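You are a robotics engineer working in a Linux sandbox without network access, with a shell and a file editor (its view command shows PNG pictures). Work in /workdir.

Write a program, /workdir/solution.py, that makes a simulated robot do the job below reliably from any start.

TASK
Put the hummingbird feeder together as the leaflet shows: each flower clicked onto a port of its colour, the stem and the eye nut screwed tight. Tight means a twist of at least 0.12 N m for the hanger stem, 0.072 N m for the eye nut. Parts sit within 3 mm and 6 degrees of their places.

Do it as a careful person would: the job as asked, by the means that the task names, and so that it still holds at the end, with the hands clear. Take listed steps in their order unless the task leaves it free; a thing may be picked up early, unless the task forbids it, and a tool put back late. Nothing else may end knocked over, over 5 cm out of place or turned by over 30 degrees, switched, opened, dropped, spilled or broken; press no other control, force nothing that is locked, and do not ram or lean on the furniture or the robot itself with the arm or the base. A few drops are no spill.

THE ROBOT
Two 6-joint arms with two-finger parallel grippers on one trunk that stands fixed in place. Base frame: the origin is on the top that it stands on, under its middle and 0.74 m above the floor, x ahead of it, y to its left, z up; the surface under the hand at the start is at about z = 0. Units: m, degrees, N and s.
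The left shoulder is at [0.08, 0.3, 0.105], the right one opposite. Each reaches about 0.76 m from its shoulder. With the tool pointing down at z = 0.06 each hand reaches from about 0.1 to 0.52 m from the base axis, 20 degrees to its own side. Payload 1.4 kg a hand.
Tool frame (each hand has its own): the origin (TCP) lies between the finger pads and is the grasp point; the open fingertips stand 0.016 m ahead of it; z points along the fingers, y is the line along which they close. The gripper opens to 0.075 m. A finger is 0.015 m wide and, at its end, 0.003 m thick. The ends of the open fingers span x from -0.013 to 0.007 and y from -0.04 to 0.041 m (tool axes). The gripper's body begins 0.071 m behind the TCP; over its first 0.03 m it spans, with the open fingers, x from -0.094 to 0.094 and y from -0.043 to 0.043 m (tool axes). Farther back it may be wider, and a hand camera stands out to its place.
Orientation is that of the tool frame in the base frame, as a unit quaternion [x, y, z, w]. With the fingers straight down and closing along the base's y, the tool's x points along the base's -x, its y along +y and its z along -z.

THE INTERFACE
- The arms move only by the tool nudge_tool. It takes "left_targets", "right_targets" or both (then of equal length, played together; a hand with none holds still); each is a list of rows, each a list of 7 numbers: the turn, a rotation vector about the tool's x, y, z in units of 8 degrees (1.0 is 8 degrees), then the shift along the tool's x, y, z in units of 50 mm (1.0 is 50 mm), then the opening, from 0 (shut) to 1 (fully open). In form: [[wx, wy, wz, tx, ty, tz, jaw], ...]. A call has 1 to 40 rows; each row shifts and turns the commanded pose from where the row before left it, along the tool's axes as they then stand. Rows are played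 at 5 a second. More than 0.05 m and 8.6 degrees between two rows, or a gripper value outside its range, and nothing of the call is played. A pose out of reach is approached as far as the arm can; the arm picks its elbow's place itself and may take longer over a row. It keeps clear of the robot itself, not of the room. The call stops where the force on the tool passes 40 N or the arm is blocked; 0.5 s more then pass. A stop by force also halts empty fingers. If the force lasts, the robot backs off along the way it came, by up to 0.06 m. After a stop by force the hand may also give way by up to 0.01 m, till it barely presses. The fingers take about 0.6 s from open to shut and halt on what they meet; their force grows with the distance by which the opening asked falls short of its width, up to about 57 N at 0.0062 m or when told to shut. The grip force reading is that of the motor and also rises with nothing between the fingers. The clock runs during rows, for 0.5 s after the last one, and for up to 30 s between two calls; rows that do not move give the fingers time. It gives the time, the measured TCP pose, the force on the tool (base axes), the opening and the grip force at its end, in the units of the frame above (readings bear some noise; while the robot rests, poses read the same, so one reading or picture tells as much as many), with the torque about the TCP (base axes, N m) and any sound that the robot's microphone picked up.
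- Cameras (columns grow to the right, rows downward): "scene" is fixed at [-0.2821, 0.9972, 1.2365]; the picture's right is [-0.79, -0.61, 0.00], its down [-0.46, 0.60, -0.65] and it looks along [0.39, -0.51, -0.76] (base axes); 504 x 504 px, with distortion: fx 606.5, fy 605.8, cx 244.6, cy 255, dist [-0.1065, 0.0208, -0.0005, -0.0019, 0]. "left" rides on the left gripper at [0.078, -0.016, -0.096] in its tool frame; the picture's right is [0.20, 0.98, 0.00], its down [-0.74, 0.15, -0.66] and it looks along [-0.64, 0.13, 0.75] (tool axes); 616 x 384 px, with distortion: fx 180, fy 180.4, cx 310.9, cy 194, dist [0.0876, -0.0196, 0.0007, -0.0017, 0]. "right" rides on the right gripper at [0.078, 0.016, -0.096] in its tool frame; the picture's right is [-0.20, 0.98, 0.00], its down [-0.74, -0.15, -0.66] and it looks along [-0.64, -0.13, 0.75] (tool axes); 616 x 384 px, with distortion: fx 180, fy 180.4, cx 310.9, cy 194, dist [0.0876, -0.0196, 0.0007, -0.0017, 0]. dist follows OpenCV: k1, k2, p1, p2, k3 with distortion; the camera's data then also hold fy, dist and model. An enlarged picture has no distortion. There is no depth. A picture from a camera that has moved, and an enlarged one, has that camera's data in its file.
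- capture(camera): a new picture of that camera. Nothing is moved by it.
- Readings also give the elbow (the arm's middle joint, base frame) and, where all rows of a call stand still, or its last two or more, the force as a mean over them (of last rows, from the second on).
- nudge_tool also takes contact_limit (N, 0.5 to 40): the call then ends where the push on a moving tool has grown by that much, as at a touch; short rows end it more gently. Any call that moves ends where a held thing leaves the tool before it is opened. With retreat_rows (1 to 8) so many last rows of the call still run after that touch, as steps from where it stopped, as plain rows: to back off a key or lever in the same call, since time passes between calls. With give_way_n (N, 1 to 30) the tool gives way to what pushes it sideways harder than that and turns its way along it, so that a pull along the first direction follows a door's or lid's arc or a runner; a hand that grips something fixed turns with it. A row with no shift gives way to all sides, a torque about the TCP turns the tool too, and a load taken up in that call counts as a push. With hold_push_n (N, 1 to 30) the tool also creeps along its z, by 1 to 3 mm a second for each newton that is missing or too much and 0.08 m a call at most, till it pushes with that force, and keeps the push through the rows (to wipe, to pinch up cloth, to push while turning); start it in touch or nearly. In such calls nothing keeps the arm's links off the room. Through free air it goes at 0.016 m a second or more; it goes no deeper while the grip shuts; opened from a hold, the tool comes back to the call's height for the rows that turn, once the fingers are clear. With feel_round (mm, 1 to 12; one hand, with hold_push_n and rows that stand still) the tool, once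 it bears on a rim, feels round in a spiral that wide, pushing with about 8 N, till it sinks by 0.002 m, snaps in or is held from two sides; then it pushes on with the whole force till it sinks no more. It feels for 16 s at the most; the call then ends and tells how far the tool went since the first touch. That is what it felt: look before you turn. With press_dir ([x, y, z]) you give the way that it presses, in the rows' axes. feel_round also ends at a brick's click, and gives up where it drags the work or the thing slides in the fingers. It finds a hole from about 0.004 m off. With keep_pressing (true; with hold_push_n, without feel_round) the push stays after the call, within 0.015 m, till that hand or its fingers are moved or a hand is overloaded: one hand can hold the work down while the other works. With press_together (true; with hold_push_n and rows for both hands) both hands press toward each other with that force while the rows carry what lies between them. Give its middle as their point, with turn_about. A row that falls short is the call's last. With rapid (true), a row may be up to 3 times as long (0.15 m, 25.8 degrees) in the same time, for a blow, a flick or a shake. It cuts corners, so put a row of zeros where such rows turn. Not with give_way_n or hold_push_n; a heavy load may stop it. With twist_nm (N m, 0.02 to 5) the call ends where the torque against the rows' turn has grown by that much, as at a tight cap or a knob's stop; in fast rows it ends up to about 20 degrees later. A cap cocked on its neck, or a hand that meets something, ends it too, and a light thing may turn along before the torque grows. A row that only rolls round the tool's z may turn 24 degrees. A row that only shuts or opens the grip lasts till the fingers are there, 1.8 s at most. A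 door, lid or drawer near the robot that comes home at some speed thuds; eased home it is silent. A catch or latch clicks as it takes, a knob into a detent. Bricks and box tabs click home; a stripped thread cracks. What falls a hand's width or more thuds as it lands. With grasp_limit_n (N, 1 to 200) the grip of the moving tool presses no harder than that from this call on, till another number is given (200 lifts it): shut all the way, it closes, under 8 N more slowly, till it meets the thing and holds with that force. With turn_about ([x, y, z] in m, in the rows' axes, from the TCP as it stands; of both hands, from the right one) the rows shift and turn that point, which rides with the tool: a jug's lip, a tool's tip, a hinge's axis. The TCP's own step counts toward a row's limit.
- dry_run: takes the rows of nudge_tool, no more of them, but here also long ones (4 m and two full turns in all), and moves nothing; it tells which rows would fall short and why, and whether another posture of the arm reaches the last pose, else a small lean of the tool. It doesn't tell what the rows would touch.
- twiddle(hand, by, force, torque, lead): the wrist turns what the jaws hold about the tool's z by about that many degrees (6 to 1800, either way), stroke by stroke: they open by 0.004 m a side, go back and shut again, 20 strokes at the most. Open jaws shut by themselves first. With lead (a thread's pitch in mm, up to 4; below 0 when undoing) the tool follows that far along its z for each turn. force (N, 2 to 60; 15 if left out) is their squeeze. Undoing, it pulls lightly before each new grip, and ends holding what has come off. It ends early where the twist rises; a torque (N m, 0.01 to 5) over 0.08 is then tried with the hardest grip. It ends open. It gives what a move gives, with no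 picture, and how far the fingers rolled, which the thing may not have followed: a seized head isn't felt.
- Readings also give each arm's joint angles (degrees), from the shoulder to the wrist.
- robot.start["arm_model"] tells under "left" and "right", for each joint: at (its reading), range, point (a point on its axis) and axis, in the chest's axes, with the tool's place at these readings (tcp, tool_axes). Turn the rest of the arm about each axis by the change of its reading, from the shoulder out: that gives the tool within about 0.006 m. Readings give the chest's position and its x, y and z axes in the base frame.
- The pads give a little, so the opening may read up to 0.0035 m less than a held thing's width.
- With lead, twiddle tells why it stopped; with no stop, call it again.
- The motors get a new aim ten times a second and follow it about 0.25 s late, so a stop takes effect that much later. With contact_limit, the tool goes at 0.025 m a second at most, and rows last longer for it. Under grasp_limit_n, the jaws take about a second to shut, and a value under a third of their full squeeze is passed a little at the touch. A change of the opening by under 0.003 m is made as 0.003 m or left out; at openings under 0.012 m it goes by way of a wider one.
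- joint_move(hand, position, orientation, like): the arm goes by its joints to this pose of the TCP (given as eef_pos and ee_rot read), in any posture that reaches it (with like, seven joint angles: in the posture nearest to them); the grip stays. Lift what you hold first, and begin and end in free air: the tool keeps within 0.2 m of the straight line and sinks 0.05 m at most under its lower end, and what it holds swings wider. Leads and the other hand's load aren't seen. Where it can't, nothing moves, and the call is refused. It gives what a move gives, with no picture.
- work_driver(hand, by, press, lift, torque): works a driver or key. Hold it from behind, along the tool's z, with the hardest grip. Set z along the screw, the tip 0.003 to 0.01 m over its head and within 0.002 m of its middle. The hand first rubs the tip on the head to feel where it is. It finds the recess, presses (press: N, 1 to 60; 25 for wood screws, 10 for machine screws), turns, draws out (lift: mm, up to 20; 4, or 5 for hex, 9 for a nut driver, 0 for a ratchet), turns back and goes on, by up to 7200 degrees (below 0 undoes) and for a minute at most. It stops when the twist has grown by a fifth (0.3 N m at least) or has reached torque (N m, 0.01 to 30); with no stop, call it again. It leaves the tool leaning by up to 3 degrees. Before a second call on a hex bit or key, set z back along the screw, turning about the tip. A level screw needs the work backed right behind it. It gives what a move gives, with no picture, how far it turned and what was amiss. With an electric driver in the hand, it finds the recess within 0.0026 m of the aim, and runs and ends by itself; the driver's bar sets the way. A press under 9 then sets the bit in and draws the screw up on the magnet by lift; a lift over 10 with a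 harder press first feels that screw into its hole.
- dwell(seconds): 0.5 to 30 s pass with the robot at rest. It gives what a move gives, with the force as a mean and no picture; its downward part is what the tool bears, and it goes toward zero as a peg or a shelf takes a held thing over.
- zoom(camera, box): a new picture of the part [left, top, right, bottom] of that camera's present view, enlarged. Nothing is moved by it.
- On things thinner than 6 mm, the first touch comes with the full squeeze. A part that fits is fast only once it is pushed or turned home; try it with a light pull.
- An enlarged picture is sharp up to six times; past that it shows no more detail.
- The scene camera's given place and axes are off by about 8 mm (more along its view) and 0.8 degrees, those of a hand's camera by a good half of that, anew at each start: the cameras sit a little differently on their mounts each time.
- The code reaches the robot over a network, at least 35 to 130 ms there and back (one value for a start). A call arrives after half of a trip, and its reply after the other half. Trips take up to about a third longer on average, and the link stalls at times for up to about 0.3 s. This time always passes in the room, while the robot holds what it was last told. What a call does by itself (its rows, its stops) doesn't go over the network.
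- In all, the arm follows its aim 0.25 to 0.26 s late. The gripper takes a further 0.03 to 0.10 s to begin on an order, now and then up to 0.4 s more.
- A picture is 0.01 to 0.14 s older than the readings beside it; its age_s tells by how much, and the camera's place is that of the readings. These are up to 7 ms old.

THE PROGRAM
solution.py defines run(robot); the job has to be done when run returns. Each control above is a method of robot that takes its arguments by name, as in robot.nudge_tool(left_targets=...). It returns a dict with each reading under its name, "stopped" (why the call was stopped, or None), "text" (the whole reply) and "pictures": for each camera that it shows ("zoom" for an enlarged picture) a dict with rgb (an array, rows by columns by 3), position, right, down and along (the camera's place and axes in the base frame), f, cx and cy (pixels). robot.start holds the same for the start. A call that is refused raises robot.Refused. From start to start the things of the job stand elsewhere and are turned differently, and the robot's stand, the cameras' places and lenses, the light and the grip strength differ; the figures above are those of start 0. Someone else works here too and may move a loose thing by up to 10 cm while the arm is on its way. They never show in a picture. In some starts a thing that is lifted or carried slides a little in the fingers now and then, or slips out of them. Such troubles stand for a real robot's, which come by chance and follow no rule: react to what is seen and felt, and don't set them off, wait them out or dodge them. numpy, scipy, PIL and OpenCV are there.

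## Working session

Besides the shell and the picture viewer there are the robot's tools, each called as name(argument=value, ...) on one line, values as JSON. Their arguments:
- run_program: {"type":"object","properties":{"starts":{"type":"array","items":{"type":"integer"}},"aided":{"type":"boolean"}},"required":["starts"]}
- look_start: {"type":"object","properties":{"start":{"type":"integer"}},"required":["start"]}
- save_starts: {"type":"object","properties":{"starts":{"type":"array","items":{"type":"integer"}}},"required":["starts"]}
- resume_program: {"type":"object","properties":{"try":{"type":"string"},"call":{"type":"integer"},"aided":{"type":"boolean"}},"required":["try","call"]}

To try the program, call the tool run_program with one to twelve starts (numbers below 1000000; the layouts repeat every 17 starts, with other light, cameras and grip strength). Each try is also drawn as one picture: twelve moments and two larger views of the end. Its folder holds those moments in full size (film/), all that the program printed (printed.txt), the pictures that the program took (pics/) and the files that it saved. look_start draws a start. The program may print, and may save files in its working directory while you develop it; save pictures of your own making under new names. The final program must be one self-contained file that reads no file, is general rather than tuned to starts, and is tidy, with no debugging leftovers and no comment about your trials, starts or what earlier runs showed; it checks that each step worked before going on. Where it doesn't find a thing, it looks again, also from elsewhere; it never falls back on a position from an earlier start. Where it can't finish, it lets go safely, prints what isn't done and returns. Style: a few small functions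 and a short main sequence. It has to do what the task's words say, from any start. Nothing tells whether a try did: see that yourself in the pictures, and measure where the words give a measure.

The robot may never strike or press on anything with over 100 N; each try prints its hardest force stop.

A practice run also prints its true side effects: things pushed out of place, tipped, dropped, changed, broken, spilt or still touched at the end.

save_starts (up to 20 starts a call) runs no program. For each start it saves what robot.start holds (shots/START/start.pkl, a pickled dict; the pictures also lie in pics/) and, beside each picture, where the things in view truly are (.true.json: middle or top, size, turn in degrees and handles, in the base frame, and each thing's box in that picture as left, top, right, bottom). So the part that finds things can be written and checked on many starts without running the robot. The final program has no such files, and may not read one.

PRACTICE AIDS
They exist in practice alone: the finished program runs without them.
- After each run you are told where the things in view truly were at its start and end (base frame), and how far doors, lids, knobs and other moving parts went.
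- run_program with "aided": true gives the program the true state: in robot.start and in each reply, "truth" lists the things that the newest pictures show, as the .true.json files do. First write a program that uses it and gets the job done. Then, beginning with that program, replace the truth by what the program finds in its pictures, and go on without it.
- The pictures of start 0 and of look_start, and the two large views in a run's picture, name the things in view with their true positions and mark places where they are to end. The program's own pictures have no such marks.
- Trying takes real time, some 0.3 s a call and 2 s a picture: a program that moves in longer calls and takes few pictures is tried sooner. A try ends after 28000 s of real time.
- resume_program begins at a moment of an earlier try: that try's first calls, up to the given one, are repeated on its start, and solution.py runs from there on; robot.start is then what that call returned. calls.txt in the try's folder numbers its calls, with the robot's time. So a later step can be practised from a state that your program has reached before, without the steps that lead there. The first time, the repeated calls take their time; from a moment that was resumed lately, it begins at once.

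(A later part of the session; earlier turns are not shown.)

run_program(starts=[51,52,36,54,55,56,57,59,62,64,65,66])

```text
start 51: the program ran to its end; ended at 1061 s after 827 calls; force stops 0; side effects: none; picture: runs/026_start51/film.png
truly, at the start (base frame, m): nectar basin middle [0.288, 0.194, 0.042], turned -93.0 degrees; perch ring middle [0.297, 0.489, 0.006], turned -83.0 degrees; feeder cover middle [0.279, -0.076, 0.011], turned -96.0 degrees; sealing ring middle [0.01, 0.469, 0.004], turned -52.0 degrees; rain guard middle [0.457, 0.111, 0.014], turned -86.0 degrees; ant moat middle [0.441, -0.027, 0.013], turned -74.0 degrees; yellow feeding flower middle [0.575, -0.065, 0.006], turned 72.0 degrees; white feeding flower middle [0.045, -0.117, 0.006], turned -17.0 degrees; yellow feeding flower middle [0.327, -0.225, 0.006], turned -50.0 degrees; white feeding flower middle [0.155, 0.148, 0.006], turned -115.0 degrees; yellow feeding flower middle [0.457, -0.183, 0.006], turned 39.0 degrees; white feeding flower middle [0.069, 0.102, 0.006], turned -110.0 degrees; hanger stem middle [0.295, 0.66, 0.061], turned -90.0 degrees; eye nut middle [0.425, 0.733, 0.013], turned 108.0 degrees; leaflet middle [0.614, 0.452, 0.133], turned -85.0 degrees; notched upright middle [0.365, -0.715, 0.043], turned -82.0 degrees
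truly, at the end (base frame, m): nectar basin middle [0.255, 0.028, 0.042], turned -93.0 degrees; perch ring middle [0.255, 0.028, 0.036], turned -138.0 degrees; feeder cover middle [0.255, 0.029, 0.053], turned -160.0 degrees; rain guard middle [0.255, 0.029, 0.142], turned -127.0 degrees; ant moat middle [0.255, 0.029, 0.169], turned -58.0 degrees; yellow feeding flower middle [0.307, 0.02, 0.054], turned -60.0 degrees; yellow feeding flower middle [0.221, -0.011, 0.054], turned -44.0 degrees; yellow feeding flower middle [0.237, 0.079, 0.054], turned 68.0 degrees; eye nut middle [0.255, 0.028, 0.202], turned 37.0 degrees; green treat drum middle [0.255, -0.725, 0.019], turned -83.0 degrees; notched upright middle [0.365, -0.715, 0.043], turned -82.0 degrees; treat cup middle [0.135, -0.77, 0.018], turned -90.0 degrees; notched upright middle [0.365, -0.79, 0.043], turned -96.0 degrees; leaflet middle [0.614, 0.452, 0.133], turned -85.0 degrees; purple treat drum middle [0.255, -0.85, 0.019], turned -95.0 degrees
last CK 17 fails 0 real 2647 cpu 76 rss 195

start 52: the program ran to its end; ended at 1042 s after 799 calls; force stops 0; side effects: none; picture: runs/026_start52/film.png
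truly, at the start (base frame, m): nectar basin middle [0.258, -0.185, 0.042], turned 174.0 degrees; perch ring middle [0.245, 0.098, 0.006], turned 172.0 degrees; feeder cover middle [0.123, -0.473, 0.011], turned -96.0 degrees; sealing ring middle [0.307, 0.342, 0.004], turned 32.0 degrees; rain guard middle [0.455, -0.381, 0.014], turned -57.0 degrees; ant moat middle [0.183, -0.672, 0.013], turned -84.0 degrees; yellow feeding flower middle [0.319, -0.56, 0.006], turned 1.0 degrees; white feeding flower middle [0.34, -0.649, 0.006], turned -96.0 degrees; yellow feeding flower middle [0.293, -0.474, 0.006], turned -79.0 degrees; white feeding flower middle [0.406, -0.65, 0.006], turned -8.0 degrees; yellow feeding flower middle [0.499, -0.606, 0.006], turned 159.0 degrees; white feeding flower middle [0.136, -0.337, 0.006], turned -126.0 degrees; hanger stem middle [0.333, 0.266, 0.061], turned -93.0 degrees; eye nut middle [0.419, 0.038, 0.013], turned -1.0 degrees; leaflet middle [0.585, 0.007, 0.133], turned -101.0 degrees
truly, at the end (base frame, m): nectar basin middle [0.241, 0.021, 0.042], turned -163.0 degrees; perch ring middle [0.24, 0.022, 0.036], turned 180.0 degrees; feeder cover middle [0.24, 0.022, 0.053], turned 18.0 degrees; sealing ring middle [0.241, 0.022, 0.068], turned -92.0 degrees; rain guard middle [0.241, 0.022, 0.142], turned 2.0 degrees; ant moat middle [0.241, 0.022, 0.169], turned 28.0 degrees; yellow feeding flower middle [0.188, 0.033, 0.054], turned 86.0 degrees; white feeding flower middle [0.223, 0.072, 0.054], turned 12.0 degrees; yellow feeding flower middle [0.257, -0.028, 0.054], turned -29.0 degrees; white feeding flower middle [0.292, 0.011, 0.054], turned 86.0 degrees; white feeding flower middle [0.205, -0.018, 0.054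], turned -97.0 degrees; hanger stem middle [0.241, 0.021, 0.132], turned 168.0 degrees; eye nut middle [0.241, 0.021, 0.202], turned -56.0 degrees
last CK 17 fails 1 real 2644 cpu 40 rss 166

start 36: the program ran to its end; ended at 1003 s after 734 calls; force stops 0; side effects: none; picture: runs/026_start36/film.png
truly, at the start (base frame, m): nectar basin middle [0.274, 0.04, 0.042], turned -68.0 degrees; perch ring middle [0.303, 0.274, 0.006], turned 89.0 degrees; feeder cover middle [0.278, -0.187, 0.011], turned 91.0 degrees; sealing ring middle [0.144, 0.43, 0.004], turned -49.0 degrees; rain guard middle [0.551, -0.089, 0.014], turned -136.0 degrees; ant moat middle [0.412, -0.296, 0.013], turned -16.0 degrees; yellow feeding flower middle [0.435, -0.421, 0.006], turned -79.0 degrees; white feeding flower middle [0.151, -0.265, 0.006], turned 47.0 degrees; yellow feeding flower middle [0.212, -0.308, 0.006], turned -4.0 degrees; white feeding flower middle [0.537, -0.29, 0.006], turned -71.0 degrees; yellow feeding flower middle [0.221, -0.372, 0.006], turned -177.0 degrees; white feeding flower middle [0.101, -0.061, 0.006], turned 81.0 degrees; hanger stem middle [0.308, 0.418, 0.061], turned -119.0 degrees; eye nut middle [0.231, 0.486, 0.013], turned 149.0 degrees; leaflet middle [0.574, 0.27, 0.133], turned -100.0 degrees
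truly, at the end (base frame, m): nectar basin middle [0.231, 0.02, 0.042], turned -107.0 degrees; perch ring middle [0.232, 0.022, 0.036], turned 34.0 degrees; feeder cover middle [0.232, 0.021, 0.053], turned 94.0 degrees; rain guard middle [0.232, 0.02, 0.142], turned -111.0 degrees; ant moat middle [0.232, 0.02, 0.169], turned 33.0 degrees; yellow feeding flower middle [0.285, 0.024, 0.054], turned -50.0 degrees; white feeding flower middle [0.179, 0.017, 0.054], turned 21.0 degrees; yellow feeding flower middle [0.209, -0.027, 0.054], turned 64.0 degrees; white feeding flower middle [0.262, -0.023, 0.054], turned -47.0 degrees; white feeding flower middle [0.255, 0.068, 0.054], turned 91.0 degrees; hanger stem middle [0.231, 0.02, 0.132], turned 82.0 degrees; eye nut middle [0.231, 0.02, 0.202], turned -45.0 degrees; leaflet middle [0.574, 0.27, 0.133], turned -100.0 degrees
last CK 17 fails 1 real 2649 cpu 40 rss 167

start 54: the program ran to its end; ended at 1307 s after 1026 calls; force stops 0; side effects: none; picture: runs/026_start54/film.png
truly, at the start (base frame, m): nectar basin middle [0.365, -0.157, 0.042], turned -179.0 degrees; perch ring middle [0.24, 0.104, 0.006], turned 82.0 degrees; feeder cover middle [0.232, -0.418, 0.011], turned -53.0 degrees; sealing ring middle [0.452, 0.136, 0.004], turned -126.0 degrees; rain guard middle [0.587, -0.308, 0.014], turned 75.0 degrees; ant moat middle [0.5, -0.454, 0.013], turned 171.0 degrees; yellow feeding flower middle [0.18, -0.578, 0.006], turned 147.0 degrees; white feeding flower middle [0.245, -0.696, 0.006], turned 165.0 degrees; yellow feeding flower middle [0.406, -0.496, 0.006], turned 154.0 degrees; white feeding flower middle [0.494, -0.595, 0.006], turned -105.0 degrees; yellow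 feeding flower middle [0.601, -0.483, 0.006], turned -34.0 degrees; white feeding flower middle [0.199, -0.639, 0.006], turned 139.0 degrees; hanger stem middle [0.427, 0.22, 0.061], turned -84.0 degrees; eye nut middle [0.351, 0.331, 0.013], turned -173.0 degrees; leaflet middle [0.603, 0.032, 0.133], turned -86.0 degrees
truly, at the end (base frame, m): nectar basin middle [0.23, 0.022, 0.042], turned 163.0 degrees; perch ring middle [0.231, 0.023, 0.036], turned 5.0 degrees; feeder cover middle [0.23, 0.022, 0.053], turned 1.0 degrees; sealing ring middle [0.23, 0.023, 0.068], turned 131.0 degrees; rain guard middle [0.229, 0.022, 0.142], turned 117.0 degrees; ant moat middle [0.229, 0.022, 0.169], turned -104.0 degrees; yellow feeding flower middle [0.184, 0.048, 0.054], turned -128.0 degrees; white feeding flower middle [0.277, -0.003, 0.054], turned -47.0 degrees; yellow feeding flower middle [0.231, -0.031, 0.054], turned 155.0 degrees; yellow feeding flower middle [0.276, 0.05, 0.054], turned 98.0 degrees; white feeding flower middle [0.185, -0.005, 0.054], turned -127.0 degrees; hanger stem middle [0.23, 0.022, 0.132], turned 149.0 degrees; eye nut middle [0.23, 0.022, 0.202], turned 3.0 degrees
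last CK 17 fails 3 real 3453 cpu 77 rss 195

start 55: the program ran to its end; ended at 543 s after 440 calls; force stops 0; side effects: none; picture: runs/026_start55/film.png
truly, at the start (base frame, m): nectar basin middle [0.278, -0.224, 0.042], turned -87.0 degrees; perch ring middle [0.301, 0.008, 0.006], turned -76.0 degrees; feeder cover middle [0.235, -0.45, 0.011], turned -70.0 degrees; sealing ring middle [0.123, -0.054, 0.004], turned 161.0 degrees; rain guard middle [0.462, -0.369, 0.014], turned -95.0 degrees; ant moat middle [0.418, -0.504, 0.013], turned -79.0 degrees; yellow feeding flower middle [0.401, -0.589, 0.006], turned 157.0 degrees; white feeding flower middle [0.113, -0.589, 0.006], turned 178.0 degrees; yellow feeding flower middle [0.291, -0.688, 0.006], turned -142.0 degrees; white feeding flower middle [0.043, -0.443, 0.006], turned 107.0 degrees; yellow feeding flower middle [0.278, -0.611, 0.006], turned 2.0 degrees; white feeding flower middle [0.444, -0.67, 0.006], turned 65.0 degrees; hanger stem middle [0.218, 0.206, 0.061], turned -129.0 degrees; eye nut middle [0.061, 0.106, 0.013], turned -164.0 degrees; leaflet middle [0.571, -0.076, 0.133], turned -89.0 degrees
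truly, at the end (base frame, m): nectar basin middle [0.257, 0.033, 0.042], turned -44.0 degrees; perch ring middle [0.256, 0.033, 0.036], turned -111.0 degrees; feeder cover middle [0.257, 0.033, 0.053], turned 28.0 degrees; sealing ring middle [0.258, 0.033, 0.068], turned -168.0 degrees; rain guard middle [0.462, -0.369, 0.014], turned -95.0 degrees; ant moat middle [0.418, -0.504, 0.013], turned -79.0 degrees; yellow feeding flower middle [0.204, 0.035, 0.054], turned -120.0 degrees; white feeding flower middle [0.232, 0.08, 0.054], turned -99.0 degrees; yellow feeding flower middle [0.285, 0.078, 0.054], turned -5.0 degrees; white feeding flower middle [0.23, -0.012, 0.054], turned -60.0 degrees; yellow feeding flower middle [0.283, -0.014, 0.054], turned 117.0 degrees; white feeding flower middle [0.31, 0.031, 0.054], turned 27.0 degrees; hanger stem middle [0.188, 0.093, 0.047], turned 4.0 degrees; eye nut middle [0.061, 0.106, 0.013], turned -164.0 degrees; leaflet middle [0.571, -0.076, 0.133], turned -89.0 degrees
lution.py", line 1561, in _fi
    if DEV['fails']>MAXFAIL: raise RuntimeError('too many failures')
                             ^^^^^^^^^^^^^^^^^^^^^^^^^^^^^^^^^^^^^^^
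RuntimeError: too many failures

last CK 11 fails 7 real 1221 cpu 35 rss 167

start 56: the program ran to its end; ended at 885 s after 705 calls; force stops 0; side effects: none; picture: runs/026_start56/film.png
truly, at the start (base frame, m): nectar basin middle [0.257, 0.265, 0.042], turned -97.0 degrees; perch ring middle [0.136, 0.527, 0.006], turned 65.0 degrees; feeder cover middle [0.185, 0.057, 0.011], turned -103.0 degrees; sealing ring middle [0.031, 0.749, 0.004], turned -169.0 degrees; rain guard middle [0.522, 0.183, 0.014], turned 138.0 degrees; ant moat middle [0.454, 0.007, 0.013], turned 89.0 degrees; yellow feeding flower middle [0.304, -0.275, 0.006], turned 73.0 degrees; white feeding flower middle [0.252, -0.17, 0.006], turned -89.0 degrees; yellow feeding flower middle [0.333, -0.064, 0.006], turned 46.0 degrees; white feeding flower middle [0.259, -0.081, 0.006], turned -89.0 degrees; yellow feeding flower middle [0.141, -0.117, 0.006], turned 165.0 degrees; white feeding flower middle [0.419, -0.205, 0.006], turned 9.0 degrees; hanger stem middle [0.322, 0.574, 0.061], turned -96.0 degrees; eye nut middle [0.387, 0.729, 0.013], turned -171.0 degrees; leaflet middle [0.558, 0.52, 0.133], turned -89.0 degrees; notched upright middle [0.315, -0.665, 0.043], turned -82.0 degrees
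truly, at the end (base frame, m): nectar basin middle [0.257, 0.076, 0.042], turned -154.0 degrees; perch ring middle [0.256, 0.077, 0.036], turned -61.0 degrees; feeder cover middle [0.256, 0.076, 0.053], turned -104.0 degrees; rain guard middle [0.256, 0.077, 0.142], turned 116.0 degrees; ant moat middle [0.257, 0.077, 0.169], turned 107.0 degrees; yellow feeding flower middle [0.293, 0.114, 0.054], turned 119.0 degrees; yellow feeding flower middle [0.271, 0.025, 0.054], turned 6.0 degrees; white feeding flower middle [0.241, 0.127, 0.054], turned -100.0 degrees; white feeding flower middle [0.308, 0.063, 0.054], turned 44.0 degrees; hanger stem middle [0.257, 0.076, 0.132], turned 144.0 degrees; eye nut middle [0.353, 0.296, 0.009], turned 99.0 degrees; notched upright middle [0.315, -0.665, 0.043], turned -82.0 degrees; green treat drum middle [0.205, -0.675, 0.019], turned -83.0 degrees; leaflet middle [0.558, 0.52, 0.133], turned -89.0 degrees; notched upright middle [0.315, -0.74, 0.043], turned -96.0 degrees; treat cup middle [0.085, -0.72, 0.018], turned -90.0 degrees
lution.py", line 1561, in _fi
    if DEV['fails']>MAXFAIL: raise RuntimeError('too many failures')
                             ^^^^^^^^^^^^^^^^^^^^^^^^^^^^^^^^^^^^^^^
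RuntimeError: too many failures

last CK 14 fails 7 real 2058 cpu 50 rss 166

start 57: the program ran to its end; ended at 638 s after 329 calls; force stops 0; side effects: none; picture: runs/026_start57/film.png
truly, at the start (base frame, m): nectar basin middle [0.243, -0.113, 0.042], turned -169.0 degrees; perch ring middle [0.305, 0.149, 0.006], turned -169.0 degrees; feeder cover middle [0.224, -0.349, 0.011], turned -103.0 degrees; sealing ring middle [0.07, 0.049, 0.004], turned -76.0 degrees; rain guard middle [0.422, -0.28, 0.014], turned -91.0 degrees; ant moat middle [0.556, -0.466, 0.013], turned 136.0 degrees; yellow feeding flower middle [0.208, -0.51, 0.006], turned -169.0 degrees; white feeding flower middle [0.354, -0.42, 0.006], turned 2.0 degrees; yellow feeding flower middle [0.239, -0.604, 0.006], turned -29.0 degrees; white feeding flower middle [0.423, -0.433, 0.006], turned -144.0 degrees; yellow feeding flower middle [0.596, -0.221, 0.006], turned -34.0 degrees; white feeding flower middle [0.438, -0.085, 0.006], turned -121.0 degrees; hanger stem middle [0.342, 0.315, 0.061], turned -96.0 degrees; eye nut middle [0.048, 0.136, 0.013], turned 145.0 degrees; leaflet middle [0.626, 0.071, 0.133], turned -88.0 degrees
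truly, at the end (base frame, m): nectar basin middle [0.24, 0.02, 0.042], turned -160.0 degrees; perch ring middle [0.241, 0.02, 0.036], turned -150.0 degrees; feeder cover middle [0.24, 0.02, 0.053], turned -30.0 degrees; sealing ring middle [0.07, 0.049, 0.004], turned -76.0 degrees; rain guard middle [0.422, -0.28, 0.014], turned -91.0 degrees; ant moat middle [0.556, -0.466, 0.013], turned 136.0 degrees; yellow feeding flower middle [0.208, -0.51, 0.006], turned -169.0 degrees; white feeding flower middle [0.354, -0.42, 0.006], turned 2.0 degrees; yellow feeding flower middle [0.239, -0.604, 0.006], turned -29.0 degrees; white feeding flower middle [0.423, -0.433, 0.006], turned -144.0 degrees; yellow feeding flower middle [0.596, -0.22, 0.014], turned 37.0 degrees; white feeding flower middle [0.438, -0.085, 0.006], turned -121.0 degrees; hanger stem middle [0.342, 0.315, 0.061], turned -96.0 degrees; eye nut middle [0.048, 0.136, 0.013], turned 145.0 degrees; leaflet middle [0.626, 0.071, 0.133], turned -88.0 degrees
lution.py", line 1561, in _fi
    if DEV['fails']>MAXFAIL: raise RuntimeError('too many failures')
                             ^^^^^^^^^^^^^^^^^^^^^^^^^^^^^^^^^^^^^^^
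RuntimeError: too many failures

last CK 3 fails 7 real 987 cpu 91 rss 183

start 59: the program ran to its end; ended at 1075 s after 785 calls; force stops 0; side effects: none; picture: runs/026_start59/film.png
truly, at the start (base frame, m): nectar basin middle [0.324, 0.216, 0.042], turned -106.0 degrees; perch ring middle [0.206, 0.494, 0.006], turned -4.0 degrees; feeder cover middle [0.204, -0.026, 0.011], turned 130.0 degrees; sealing ring middle [0.282, 0.725, 0.004], turned 33.0 degrees; rain guard middle [0.591, 0.073, 0.014], turned -134.0 degrees; ant moat middle [0.337, -0.304, 0.013], turned -46.0 degrees; yellow feeding flower middle [0.553, -0.189, 0.006], turned 82.0 degrees; white feeding flower middle [0.404, 0.032, 0.006], turned 149.0 degrees; yellow feeding flower middle [0.164, -0.178, 0.006], turned 5.0 degrees; yellow feeding flower middle [0.55, -0.043, 0.006], turned 83.0 degrees; white feeding flower middle [0.478, -0.061, 0.006], turned -112.0 degrees; hanger stem middle [0.391, 0.586, 0.061], turned -53.0 degrees; eye nut middle [0.343, 0.682, 0.013], turned -147.0 degrees; leaflet middle [0.624, 0.444, 0.133], turned -89.0 degrees; notched upright middle [0.365, -0.715, 0.043], turned -82.0 degrees
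truly, at the end (base frame, m): nectar basin middle [0.262, 0.005, 0.042], turned 137.0 degrees; perch ring middle [0.262, 0.006, 0.036], turned 169.0 degrees; feeder cover middle [0.262, 0.006, 0.053], turned 71.0 degrees; rain guard middle [0.263, 0.006, 0.142], turned 95.0 degrees; ant moat middle [0.263, 0.006, 0.169], turned -63.0 degrees; yellow feeding flower middle [0.312, -0.011, 0.054], turned 51.0 degrees; white feeding flower middle [0.212, 0.024, 0.054], turned 22.0 degrees; yellow feeding flower middle [0.252, 0.058, 0.054], turned -22.0 degrees; yellow feeding flower middle [0.222, -0.028, 0.054], turned 31.0 degrees; white feeding flower middle [0.302, 0.041, 0.054], turned -166.0 degrees; hanger stem middle [0.262, 0.005, 0.132], turned 79.0 degrees; eye nut middle [0.262, 0.005, 0.202], turned -75.0 degrees; green treat drum middle [0.255, -0.725, 0.019], turned -83.0 degrees; notched upright middle [0.365, -0.715, 0.043], turned -82.0 degrees; treat cup middle [0.135, -0.77, 0.018], turned -90.0 degrees; notched upright middle [0.365, -0.79, 0.043], turned -96.0 degrees
last CK 17 fails 1 real 2655 cpu 43 rss 166

start 62: the program ran to its end; ended at 1068 s after 831 calls; force stops 0; side effects: none; picture: runs/026_start62/film.png
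truly, at the start (base frame, m): nectar basin middle [0.27, -0.088, 0.042], turned -74.0 degrees; perch ring middle [0.289, 0.192, 0.006], turned -57.0 degrees; feeder cover middle [0.302, -0.322, 0.011], turned -166.0 degrees; sealing ring middle [0.379, 0.397, 0.004], turned 32.0 degrees; rain guard middle [0.495, -0.226, 0.014], turned -151.0 degrees; ant moat middle [0.563, -0.379, 0.013], turned 56.0 degrees; yellow feeding flower middle [0.121, -0.185, 0.006], turned -72.0 degrees; white feeding flower middle [0.266, -0.462, 0.006], turned -41.0 degrees; yellow feeding flower middle [0.256, -0.546, 0.006], turned -150.0 degrees; white feeding flower middle [0.206, -0.6, 0.006], turned 64.0 degrees; yellow feeding flower middle [0.473, -0.515, 0.006], turned -167.0 degrees; white feeding flower middle [0.051, -0.452, 0.006], turned -24.0 degrees; hanger stem middle [0.29, 0.369, 0.061], turned -72.0 degrees; eye nut middle [0.476, 0.159, 0.013], turned 132.0 degrees; leaflet middle [0.625, 0.092, 0.133], turned -91.0 degrees
truly, at the end (base frame, m): nectar basin middle [0.223, -0.018, 0.042], turned -68.0 degrees; perch ring middle [0.237, -0.042, 0.04], turned -46.0 degrees; feeder cover middle [0.298, -0.119, 0.036], turned -95.0 degrees; sealing ring middle [0.379, 0.397, 0.004], turned 32.0 degrees; rain guard middle [0.495, -0.226, 0.014], turned -151.0 degrees; ant moat middle [0.563, -0.379, 0.013], turned 56.0 degrees; yellow feeding flower middle [0.121, -0.185, 0.006], turned -72.0 degrees; white feeding flower middle [0.266, -0.462, 0.006], turned -41.0 degrees; yellow feeding flower middle [0.256, -0.546, 0.006], turned -150.0 degrees; white feeding flower middle [0.206, -0.6, 0.006], turned 64.0 degrees; yellow feeding flower middle [0.473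, -0.515, 0.006], turned -167.0 degrees; white feeding flower middle [0.051, -0.452, 0.006], turned -24.0 degrees; hanger stem middle [0.29, 0.369, 0.061], turned -72.0 degrees; eye nut middle [0.476, 0.159, 0.013], turned 132.0 degrees
lution.py", line 1561, in _fi
    if DEV['fails']>MAXFAIL: raise RuntimeError('too many failures')
                             ^^^^^^^^^^^^^^^^^^^^^^^^^^^^^^^^^^^^^^^
RuntimeError: too many failures

last CK 1 fails 7 real 2039 cpu 47 rss 170

start 64: the program ran to its end; ended at 890 s after 656 calls; force stops 0; side effects: none; picture: runs/026_start64/film.png
truly, at the start (base frame, m): nectar basin middle [0.305, -0.193, 0.042], turned -100.0 degrees; perch ring middle [0.331, 0.079, 0.006], turned -85.0 degrees; feeder cover middle [0.331, -0.415, 0.011], turned 90.0 degrees; sealing ring middle [0.073, 0.052, 0.004], turned 75.0 degrees; rain guard middle [0.577, -0.472, 0.014], turned -117.0 degrees; ant moat middle [0.298, -0.56, 0.013], turned -34.0 degrees; yellow feeding flower middle [0.168, -0.621, 0.006], turned 97.0 degrees; white feeding flower middle [0.415, -0.583, 0.006], turned -149.0 degrees; yellow feeding flower middle [0.245, -0.64, 0.006], turned 13.0 degrees; white feeding flower middle [0.178, -0.437, 0.006], turned -60.0 degrees; yellow feeding flower middle [0.019, -0.43, 0.006], turned 49.0 degrees; white feeding flower middle [0.535, -0.259, 0.006], turned 112.0 degrees; hanger stem middle [0.36, 0.244, 0.061], turned -67.0 degrees; eye nut middle [0.265, 0.258, 0.013], turned -80.0 degrees; leaflet middle [0.601, 0.017, 0.133], turned -96.0 degrees
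truly, at the end (base frame, m): nectar basin middle [0.251, 0.032, 0.042], turned -173.0 degrees; perch ring middle [0.253, 0.032, 0.036], turned -150.0 degrees; feeder cover middle [0.252, 0.031, 0.053], turned 63.0 degrees; rain guard middle [0.252, 0.032, 0.142], turned -80.0 degrees; ant moat middle [0.251, 0.032, 0.169], turned 48.0 degrees; yellow feeding flower middle [0.249, 0.084, 0.054], turned 162.0 degrees; yellow feeding flower middle [0.299, 0.007, 0.054], turned 64.0 degrees; white feeding flower middle [0.255, -0.022, 0.054], turned 0.0 degrees; yellow feeding flower middle [0.207, 0.002, 0.054], turned -136.0 degrees; white feeding flower middle [0.205, 0.055, 0.054], turned 164.0 degrees; hanger stem middle [0.251, 0.032, 0.132], turned -164.0 degrees; eye nut middle [0.251, 0.032, 0.202], turned 157.0 degrees
last CK 17 fails 0 real 2303 cpu 37 rss 167

start 65: the program ran to its end; ended at 717 s after 563 calls; force stops 0; side effects: none; picture: runs/026_start65/film.png
truly, at the start (base frame, m): nectar basin middle [0.238, 0.277, 0.042], turned 93.0 degrees; perch ring middle [0.284, 0.498, 0.006], turned -85.0 degrees; feeder cover middle [0.236, 0.03, 0.011], turned -125.0 degrees; sealing ring middle [0.283, 0.771, 0.004], turned -117.0 degrees; rain guard middle [0.52, 0.136, 0.014], turned 26.0 degrees; ant moat middle [0.249, -0.223, 0.013], turned 153.0 degrees; white feeding flower middle [0.137, -0.118, 0.006], turned -119.0 degrees; yellow feeding flower middle [0.161, -0.233, 0.006], turned 67.0 degrees; white feeding flower middle [0.385, 0.055, 0.006], turned -104.0 degrees; yellow feeding flower middle [0.027, -0.159, 0.006], turned -4.0 degrees; white feeding flower middle [-0.001, 0.082, 0.006], turned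 -77.0 degrees; hanger stem middle [0.251, 0.681, 0.061], turned -103.0 degrees; eye nut middle [0.029, 0.645, 0.013], turned 165.0 degrees; leaflet middle [0.54, 0.486, 0.133], turned -95.0 degrees; notched upright middle [0.315, -0.665, 0.043], turned -82.0 degrees
truly, at the end (base frame, m): nectar basin middle [0.225, 0.028, 0.042], turned 63.0 degrees; perch ring middle [0.224, 0.027, 0.036], turned -169.0 degrees; feeder cover middle [0.225, 0.027, 0.053], turned -109.0 degrees; sealing ring middle [0.283, 0.771, 0.004], turned -117.0 degrees; rain guard middle [0.52, 0.136, 0.014], turned 26.0 degrees; white feeding flower middle [0.215, 0.079, 0.054], turned -168.0 degrees; yellow feeding flower middle [0.265, 0.062, 0.054], turned 19.0 degrees; white feeding flower middle [-0.001, 0.082, 0.006], turned -77.0 degrees; hanger stem middle [0.251, 0.681, 0.061], turned -103.0 degrees; eye nut middle [0.029, 0.645, 0.013], turned 165.0 degrees; green treat drum middle [0.205, -0.675, 0.019], turned -83.0 degrees; notched upright middle [0.315, -0.665, 0.043], turned -82.0 degrees; notched upright middle [0.315, -0.74, 0.043], turned -96.0 degrees; treat cup middle [0.085, -0.72, 0.018], turned -90.0 degrees; purple treat drum middle [0.205, -0.8, 0.019], turned -95.0 degrees
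lution.py", line 1561, in _fi
    if DEV['fails']>MAXFAIL: raise RuntimeError('too many failures')
                             ^^^^^^^^^^^^^^^^^^^^^^^^^^^^^^^^^^^^^^^
RuntimeError: too many failures

last CK 8 fails 7 real 1474 cpu 38 rss 166

start 66: the program ran to its end; ended at 994 s after 716 calls; force stops 0; side effects: none; picture: runs/026_start66/film.png
truly, at the start (base frame, m): nectar basin middle [0.23, -0.025, 0.042], turned -87.0 degrees; perch ring middle [0.317, 0.209, 0.006], turned -81.0 degrees; feeder cover middle [0.235, -0.25, 0.011], turned -70.0 degrees; sealing ring middle [0.333, 0.415, 0.004], turned -29.0 degrees; rain guard middle [0.4, -0.185, 0.014], turned -90.0 degrees; ant moat middle [0.205, -0.45, 0.013], turned 101.0 degrees; yellow feeding flower middle [0.4, -0.294, 0.006], turned 7.0 degrees; white feeding flower middle [0.37, -0.415, 0.006], turned -107.0 degrees; yellow feeding flower middle [0.384, -0.47, 0.006], turned 99.0 degrees; white feeding flower middle [0.031, -0.15, 0.006], turned -171.0 degrees; yellow feeding flower middle [0.268, -0.395, 0.006], turned -174.0 degrees; white feeding flower middle [0.033, -0.421, 0.006], turned -48.0 degrees; hanger stem middle [0.345, 0.367, 0.061], turned -64.0 degrees; eye nut middle [0.157, 0.255, 0.013], turned -6.0 degrees; leaflet middle [0.577, 0.059, 0.133], turned -91.0 degrees
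truly, at the end (base frame, m): nectar basin middle [0.237, 0.028, 0.042], turned -93.0 degrees; perch ring middle [0.237, 0.028, 0.036], turned -111.0 degrees; feeder cover middle [0.237, 0.029, 0.053], turned 6.0 degrees; sealing ring middle [0.237, 0.029, 0.068], turned -172.0 degrees; rain guard middle [0.238, 0.028, 0.142], turned -58.0 degrees; ant moat middle [0.238, 0.028, 0.169], turned -144.0 degrees; yellow feeding flower middle [0.243, -0.024, 0.054], turned 95.0 degrees; white feeding flower middle [0.286, 0.007, 0.054], turned 12.0 degrees; white feeding flower middle [0.195, -0.003, 0.054], turned -102.0 degrees; yellow feeding flower middle [0.189, 0.05, 0.054], turned -87.0 degrees; white feeding flower middle [0.231, 0.081, 0.054], turned -98.0 degrees; hanger stem middle [0.237, 0.028, 0.132], turned -173.0 degrees; eye nut middle [0.237, 0.028, 0.202], turned -18.0 degrees
last CK 17 fails 1 real 2387 cpu 41 rss 167
```

```bash
cd /workdir/dev; cat sm.py lg.sh; python3 sm.py 26 | cut -c1-600; cat /workdir/runs/026_start51/printed.txt; ls /workdir/runs/026_start51/ | head -40
```

```text
import sys,glob,re
for d in sorted(glob.glob(f'/workdir/runs/{int(sys.argv[1]):03d}_start*')):
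    s=d.split('start')[1]
    if sys.argv[2:] and s not in sys.argv[2:]: continue
    out=[]; taps=0; lean=''
    for l in open(d+'/log.txt'):
        m=re.match(r'\[(\d+) (\d+)s\] (.*)',l)
        if not m: continue
        n,t,x=m.groups()
        if x.startswith('tap'): taps+=1
        if x.startswith('picked'): lean=re.search(r' (l|r)\w+ \[',x)[1]+x.split()[-1]
        if x.startswith('CK'): out.append(f"{x.split()[1]}({lean}{'t%d'%taps if taps>1 else ''})"); taps=0; lean=''
        if x.startswith('FAILED'): out.append(f"<{n} {lean} t{taps} {x[12:][:40]}>"); taps=0
        if x.startswith('FOUND'): out.append(f"[{n} F]")
        if '~' in x and 'snap' not in x: out.append(f"~{n}:"+re.sub(r'  ~ nudge_tool (None )?','',x)[:34])
    print(s,t+'s',' '.join(out),'\n')
#!/bin/bash
# lg.sh run start from to [filter]
awk -v a=$3 -v b=$4 '{n=substr($1,2)+0} n>=a && n<=b' /workdir/runs/$(printf %03d $1)_start$2/log.txt | grep -v -E "${5:-zzzz}" | sed 's/  */ /g; s/\[ /[/g; s/\. /.0 /g; s/\.\]/.0]/g' | cut -c1-${W:-130}
36 1003s 0() 1(l0) 2(r8) 3(l7) 4(r0) 5(r1) 6(r8) 7(l1) ~260:right hand out of reach, approache ~261:right hand out of reach, approache ~262:right hand out of reach, approache ~263:right hand out of reach, approache <266  t0 white flower was not caught> ~271:stopped in row 4 (right hand): the ~272:right hand out of reach, approache ~274:right hand out of reach, approache 8(r16) 9(r15) 10(l8t2) 11(l16) 12() 13(r32) 14(r23) 15(l23) 16() 17() 

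51 1061s 0() 1(l0) 2(l0) 3(l0) 4(r0) 5(r8) 6(r1) 7(l8t2) 8(l1) 9(l0) 10(l0t2) 11(l15) 12() 13(l24t2) 14(r24t4) 15(l23t3) 16() 17() 

52 1042s 0() 1(r0) 2(r1) 3(r7) <126 r1 t1 flower does not click on> 4(r0) 5(r0) 6(r1) 7(r0) 8(r16) 9(r16) 10(l1t2) 11(l15) 12() 13(r24t2) 14(r24) 15(r23t3) 16() 17() 

54 1307s 0() 1(r0) 2(r1) 3(r7) 4(r0) 5(r0) 6(r0) 7(r0) <421 r16 t7 white flower does not go on> 8(r1) <497 r9 t1 flower does not click on> <543 r1 t1 flower does not click on> 9(r8) 10(l16t6) 11(l15t3) 12() 13(r31) 14(r24) 15(l23) 16() 17() 

55 542s 0() <38  t0 perch ring is not where it was> [40 F] 1(r9) 2(r0) 3(r7) 4(r15) 5(r0) 6(r17) ~194:right hand out of reach, approache 7(r0) 8(r0) 9(r0) 10(l0t2) 11(l8t3) <415  t0 hanger stem does not come tight> <420  t0 hanger stem does not come tight> <425  t0 hanger stem does not come tight> <430  t0 hanger stem does not come tight> <435  t0 hanger stem does not come tight> <440  t0 hanger stem does not come tight> 

56 885s 0() 1(l0) 2(l1) 3(l0) 4(r1) 5(r1) 6(r15) 7(l8) 8(r1) 9(r16) 10(l15t6) <484 l7 t7 hanger stem does not go on> 11(l16) 12() 13(l23) 14(l24) <664 l39 t0 lying nut is not where it was> [668 F] <671 l39 t0 eye nut is not where it was> [677 F] <680 l39 t0 eye nut is not where it was> [686 F] <691 l39 t0 lying nut is not where it was> [695 F] <698 l39 t0 eye nut is not where it was> [702 F] <705 l39 t0 eye nut is not where it was> 

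57 638s 0() 1(l1) 2(r0) 3(r7) <117  t0 yellow flower was not caught> <120  t0 yellow flower is not where it was> <167  t0 yellow flower cannot be found> <215  t0 yellow flower cannot be found> <263  t0 yellow flower cannot be found> <311  t0 yellow flower cannot be found> [326 F] <329  t0 yellow flower is not where it was> 

59 1075s 0() 1(l1) 2(l1) 3(l1) 4(r1) 5(r1) 6(r16) 7(l8) 8(l1) 9(r16) 10(l16t6) 11(l16) 12() 13(l40) <544  t0 ant moat is not where it was> [548 F] 14(r24) 15(l23) 16() 17() 

62 1067s 0() 1(l1) <188 r1 t7 cover does not go on> <339 r1 t7 cover does not go on> <511 r1 t7 cover does not go on> <692 r8 t7 cover does not go on> ~732:stopped in row 6 (right hand): the <732 r8 t0 cover slipped out of the fingers> <781 r8 t0 cover cannot be found> <831 r8 t0 cover cannot be found> 

64 890s 0() 1(r1) 2(r1) 3(r0) 4(r0) 5(r0) 6(r10) 7(r8) 8(r0) 9(r16) 10(r0) 11(l15) 12() 13(r32t2) 14(r24) 15(l23) 16() 17() 

65 717s 0() 1(l0) <182 l0 t7 cover does not go on> <305 l1 t7 cover does not go on> 2(l7t2) ~353:stopped in row 5 (left hand): the  <353 l0 t0 basin slipped out of the fingers> [355 F] 3(l0) 4(r1) 5(r1) ~429:stopped in row 9 (right hand): the ~430:right hand out of reach, approache ~431:right hand out of reach, approache <431  t0 right arm is held up> ~438:left hand out of reach, approached ~440:left hand out of reach, approached <445  t0 yellow flower was not caught> <449  t0 yellow flower is not where it was> [457 F] ~472:left hand out of reach, approached 6(l15) 7(l1) 8(r0) ~553:left hand o

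66 994s 0() 1(l0) 2(r1) 3(l7) 4(r0) 5(r0) 6(r0) <211  t0 white flower is not where it was> [213 F] 7(r8) 8(r0) ~273:stopped in row 25 (right hand): th ~275:right hand out of reach, approache ~279:right hand out of reach, approache 9(r7) 10(l0t2) 11(l16) 12() 13(r24) 14(r24) 15(l24) 16() 17() 

last CK 17 fails 0 real 2647 cpu 76 rss 195
calls.txt
ck_0.pkl
ck_1.pkl
ck_10.pkl
ck_11.pkl
ck_12.pkl
ck_13.pkl
ck_14.pkl
ck_15.pkl
ck_16.pkl
ck_17.pkl
ck_2.pkl
ck_3.pkl
ck_4.pkl
ck_5.pkl
ck_6.pkl
ck_7.pkl
ck_8.pkl
ck_9.pkl
dev.pkl
film
film.png
log.txt
pics
printed.txt
solution.py
```

```bash
cd /workdir/dev; ./lg.sh 26 62 30 130 "creep|held"; ./lg.sh 26 65 30 100 "creep|held"
```

```text
[34 29s] survey [('cover', 289, -322), ('basin', 257, -86), ('perch ', 277, 194), ('rain g', 482, -223), ('ant mo', 553, -378), ('
[34 29s] CK 0 real 145 cpu 21
[35 55s] travel right [-45.0 -10.0 8.0 -10.0 0.0 0.0] lean 7
[37 60s] travel left [-5.0 9.0 21.0 -30.0 -0.0 -12.0] lean 1
[38 60s] look perch ring True [277.1 195.5 0.7] tilt [-0.3 -0.2]
[40 62s] look perch ring True [277.0 194.6 1.2] tilt [-0.1 -0.1]
[46 68s] picked perch ring left [277.0 194.6] lean 1
[47 72s] travel left [-48.0 33.0 -16.0 -17.0 -0.0 28.0] lean 0
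[48 72s] look basin True [257.5 -85.4 2.1] tilt [-0.2 0.4]
[48 72s] bring left [-48.0 33.0 -16.0 -17.0 -0.0 28.0] lean 0 w 4.1
[50 74s] look basin True [258.0 -84.7 2.6] tilt [-0.3 0.4]
[53 77s] look basin True [259.0 -83.5 1.6] tilt [0.1 0.2]
[55 80s] aligned [-0.1 -0.6 15.3] tilt [-0.4 0.3] F [-0.9, -0.6, 1.3]
[56 81s] tap [-0.2 -1.0 6.5] tilt [0.1 0.2] F [-0.3, -0.2, 2.3]
[57 83s] slid [-0.9 -2.0 0.6] tilt [-0.1 -0.1] F [0.9, 0.4, 4.7]
[60 86s] look basin True [257.7 -83.9 1.7] tilt [0.1 -0.3]
[60 86s] CK 1 mount perch ring real 220 cpu 22
[61 90s] travel left [45.0 -10.0 8.0 -10.0 0.0 0.0] lean 12
[63 92s] travel right [-4.0 1.0 27.0 -33.0 -1.0 8.0] lean 0
[64 92s] look cover True [287.2 -321.7 1.5] tilt [-0.0 -0.1]
[66 94s] look cover True [287.2 -321.6 1.7] tilt [-0.1 -0.0 ]
[72 101s] picked cover right [287.2 -321.6] lean 1
[73 106s] travel right [68.0 14.0 -3.0 -17.0 0.0 -14.0] lean 0
[74 106s] look basin True [262.1 -86.7 -7.5] tilt [0.5 -0.5]
[75 109s] bring right [48.0 12.0 2.0 -21.0 0.0 6.0] lean 1 w 26.5
[77 110s] look basin False [262.1 -86.7 -7.5] tilt [0.5 -0.5]
[80 113s] look basin True [259.3 -80.7 -7.4] tilt [-0.2 0.2]
[84 118s] look basin True [263.9 -84.3 -7.6] tilt [0.1 -0.3]
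[87 121s] look basin True [264.9 -86.0 -7.6] tilt [0.1 -0.1]
[91 126s] look basin True [262.0 -81.9 -5.4] tilt [0.7 -0.1]
[94 129s] look basin True [260.1 -80.9 -5.4] tilt [-0.1 0.0 ]
[96 132s] aligned [-0.2 -0.3 48.0 ] tilt [1.4 -1.6] F [-0.3, -5.2, -0.4]
[97 133s] tap [0.3 0.4 46.7] tilt [2.9 -1.6] F [-0.9, -4.5, 8.7]
[100 136s] look basin True [261.0 -83.0 -5.3] tilt [-0.0 -0.0]
[103 139s] look basin True [262.2 -83.8 -5.5] tilt [-0.0 -0.1]
[107 143s] look basin True [261.7 -82.0 -5.4] tilt [0.0 -0.0]
[110 146s] look basin True [261.1 -82.0 -5.4] tilt [-0.1 -0.0 ]
[112 149s] aligned [0.9 0.6 48.0 ] tilt [1.9 -0.2] F [-2.9, -2.8, 1.7]
[113 151s] tap [1.3 0.9 46.7] tilt [3.7 -0.3] F [-1.6, -3.4, 9.6]
[116 154s] look basin True [261.3 -82.8 -5.5] tilt [0.0 -0.1]
[119 160s] look basin True [256.6 -81.5 -5.5] tilt [-0.2 0.1]
[121 166s] aligned [-1.6 -0.2 49.3] tilt [2.6 -0.7] F [3.6, 4.0, 2.6]
[122 170s] tap [-1.6 -0.5 47.7] tilt [4.6 0.8] F [2.0, 2.7, 10.1]
[125 178s] look basin False [256.6 -81.5 -5.5] tilt [-0.2 0.1]
[128 181s] look basin False [256.6 -81.5 -5.5] tilt [-0.2 0.1]
[34 29s] survey [('cover', 241, 29), ('basin', 243, 280), ('perch ', 289, 500), ('rain g', 527, 136), ('ant mo', 252, -225), ('han
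[34 29s] CK 0 real 118 cpu 22
[35 55s] travel right [-45.0 -10.0 8.0 -10.0 0.0 0.0] lean 14
[37 58s] travel left [59.0 16.0 11.0 -27.0 1.0 -2.0] lean 0
[38 58s] look perch ring True [286.8 501.4 -0.3] tilt [-0.0 -0.2]
[40 60s] look perch ring True [286.7 500.7 0.1] tilt [0.2 -0.1]
[45 66s] picked perch ring left [286.7 500.7] lean 0
[46 70s] travel left [19.0 -5.0 32.0 -26.0 1.0 -15.0] lean 1
[47 70s] look basin True [242.9 280.5 0.2] tilt [-0.6 0.1]
[47 70s] bring left [19.0 -5.0 32.0 -26.0 1.0 -15.0] lean 1 w 4.3
[49 71s] look basin True [241.6 280.1 -0.5] tilt [-0.2 0.0 ]
[52 74s] look basin True [242.9 280.4 -0.4] tilt [-0.3 0.3]
[54 76s] aligned [-0.2 -0.1 14.5] tilt [0.2 -0.1] F [0.9, -0.6, 1.1]
[55 78s] tap [0.6 -0.6 6.4] tilt [-0.0 0.2] F [0.0, -0.3, 0.7]
[56 80s] slid [-1.1 0.3 0.5] tilt [-0.0 -0.1] F [-0.1, 0.8, 5.6]
[59 83s] look basin True [241.8 280.8 -0.2] tilt [0.2 -0.3]
[59 83s] CK 1 mount perch ring real 192 cpu 23
[61 87s] travel left [-56.0 23.0 1.0 -23.0 -1.0 3.0] lean 0
[62 87s] look cover True [240.3 31.5 2.0 ] tilt [-0.2 0.2]
[64 89s] look cover True [240.8 31.3 1.7] tilt [-0.4 0.3]
[70 96s] picked cover left [240.8 31.3] lean 0
[71 100s] travel left [18.0 -3.0 18.0 -14.0 1.0 -25.0] lean 1
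[72 100s] look basin True [244.9 276.8 -6.7] tilt [0.5 -0.7]
[73 103s] bring left [-9.0 -8.0 25.0 -16.0 0.0 1.0] lean 0 w 26.6
[75 104s] look basin False [244.9 276.8 -6.7] tilt [0.5 -0.7]
[78 107s] look basin True [242.2 280.6 -6.1] tilt [0.3 -0.0 ]
[82 112s] look basin False [242.2 280.6 -6.1] tilt [0.3 -0.0 ]
[85 115s] look basin True [242.5 280.6 -6.0 ] tilt [0.1 0.0 ]
[87 118s] aligned [0.3 0.1 44.6] tilt [1.7 0.1] F [-2.5, -0.5, -0.6]
[88 120s] tap [-0.4 -0.1 35.5] tilt [4.8 0.5] F [-0.6, -0.6, 0.0]
[89 122s] slid [-0.4 -0.2 5.8] tilt [-0.9 -0.2] F [4.2, 0.4, 14.2]
[92 126s] look basin False [242.5 280.6 -6.0 ] tilt [0.1 0.0 ]
[95 129s] look basin True [242.6 280.3 -5.7] tilt [0.4 -0.0 ]
[97 131s] aligned [0.8 -0.0 45.1] tilt [-1.4 0.2] F [2.0, -0.7, 0.3]
[98 133s] tap [0.8 0.1 34.8] tilt [-1.5 0.2] F [2.2, -0.9, 1.3]
[99 136s] slid [-0.3 0.5 5.5] tilt [-0.1 -0.1] F [1.7, -1.3, 13.3]
```

View /workdir/runs/026_start62/film.png

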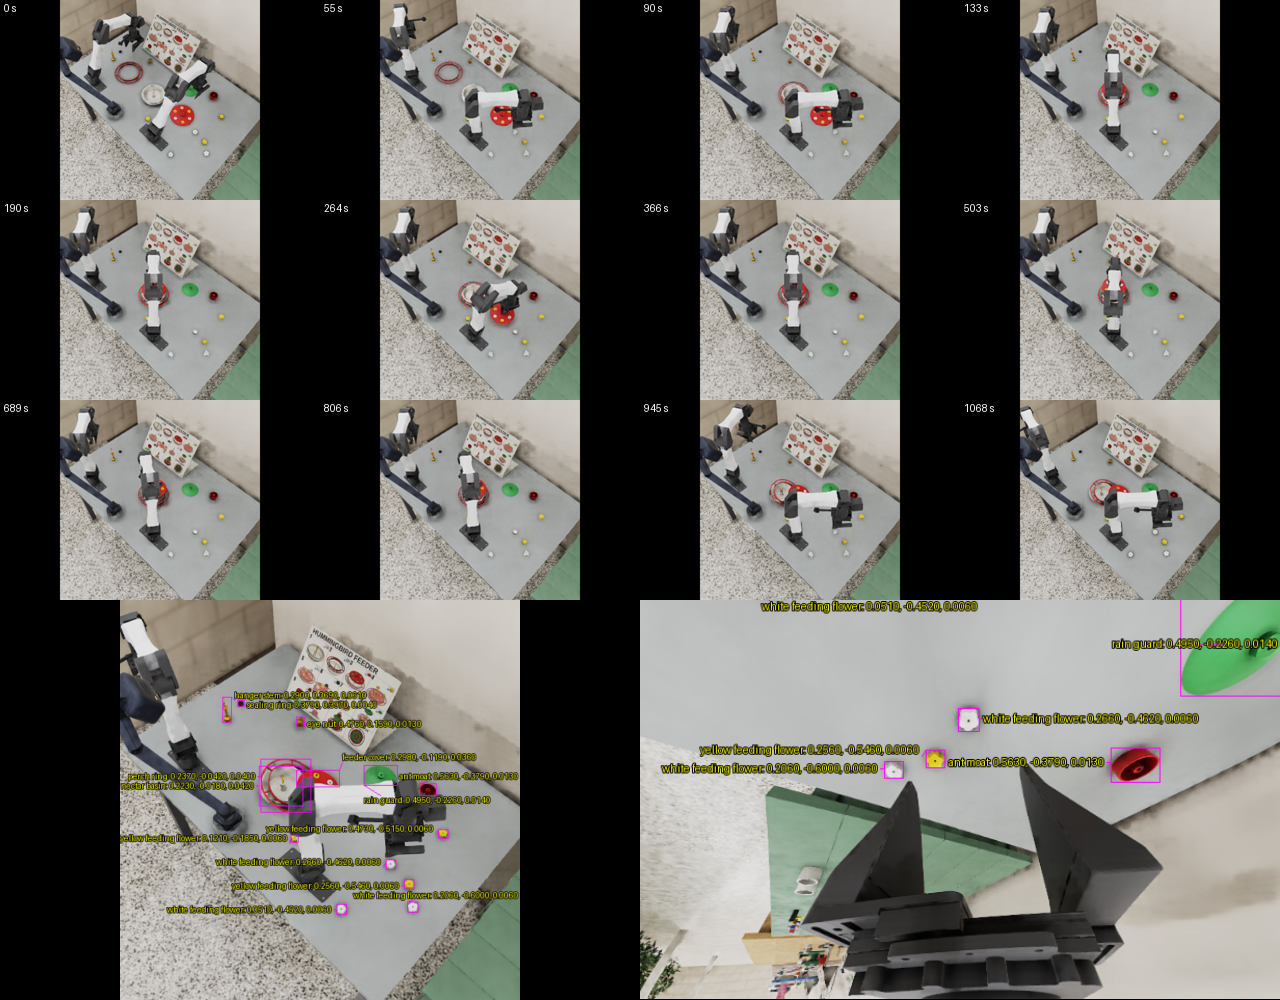

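```bash
cd /workdir/dev; cat mo.py; python3 mo.py 26:62:74,77,80 26:65:72,75,78
```

```text
from ov import *
# mo.py run:start:calls,... overlays from several starts
out=[]; sc=.8; cols=3; raw=False
for a in sys.argv[1:]:
    if a=='raw': raw=True
    elif a[0]=='s': sc=float(a[1:])
    elif a[0]=='c': cols=int(a[1:])
    else:
        r,s,ns=a.split(':'); D=dev(r,s); ns=list(map(int,ns.split(',')))
        for d in D['shots']:
            if d['n'] in ns:
                p=pic_of(d); out.append(('%s:%d %s '%(s,d['n'],d['hand'][0])+' '.join('%s %.2f'%(f[0][:6],f[3]) for f in d['fits']),draw(p,[] if raw else [(f[1],f[2],np.packbits(unz(f[8],p))) for f in d['fits']],sc)))
sheet(out,cols=cols)
```

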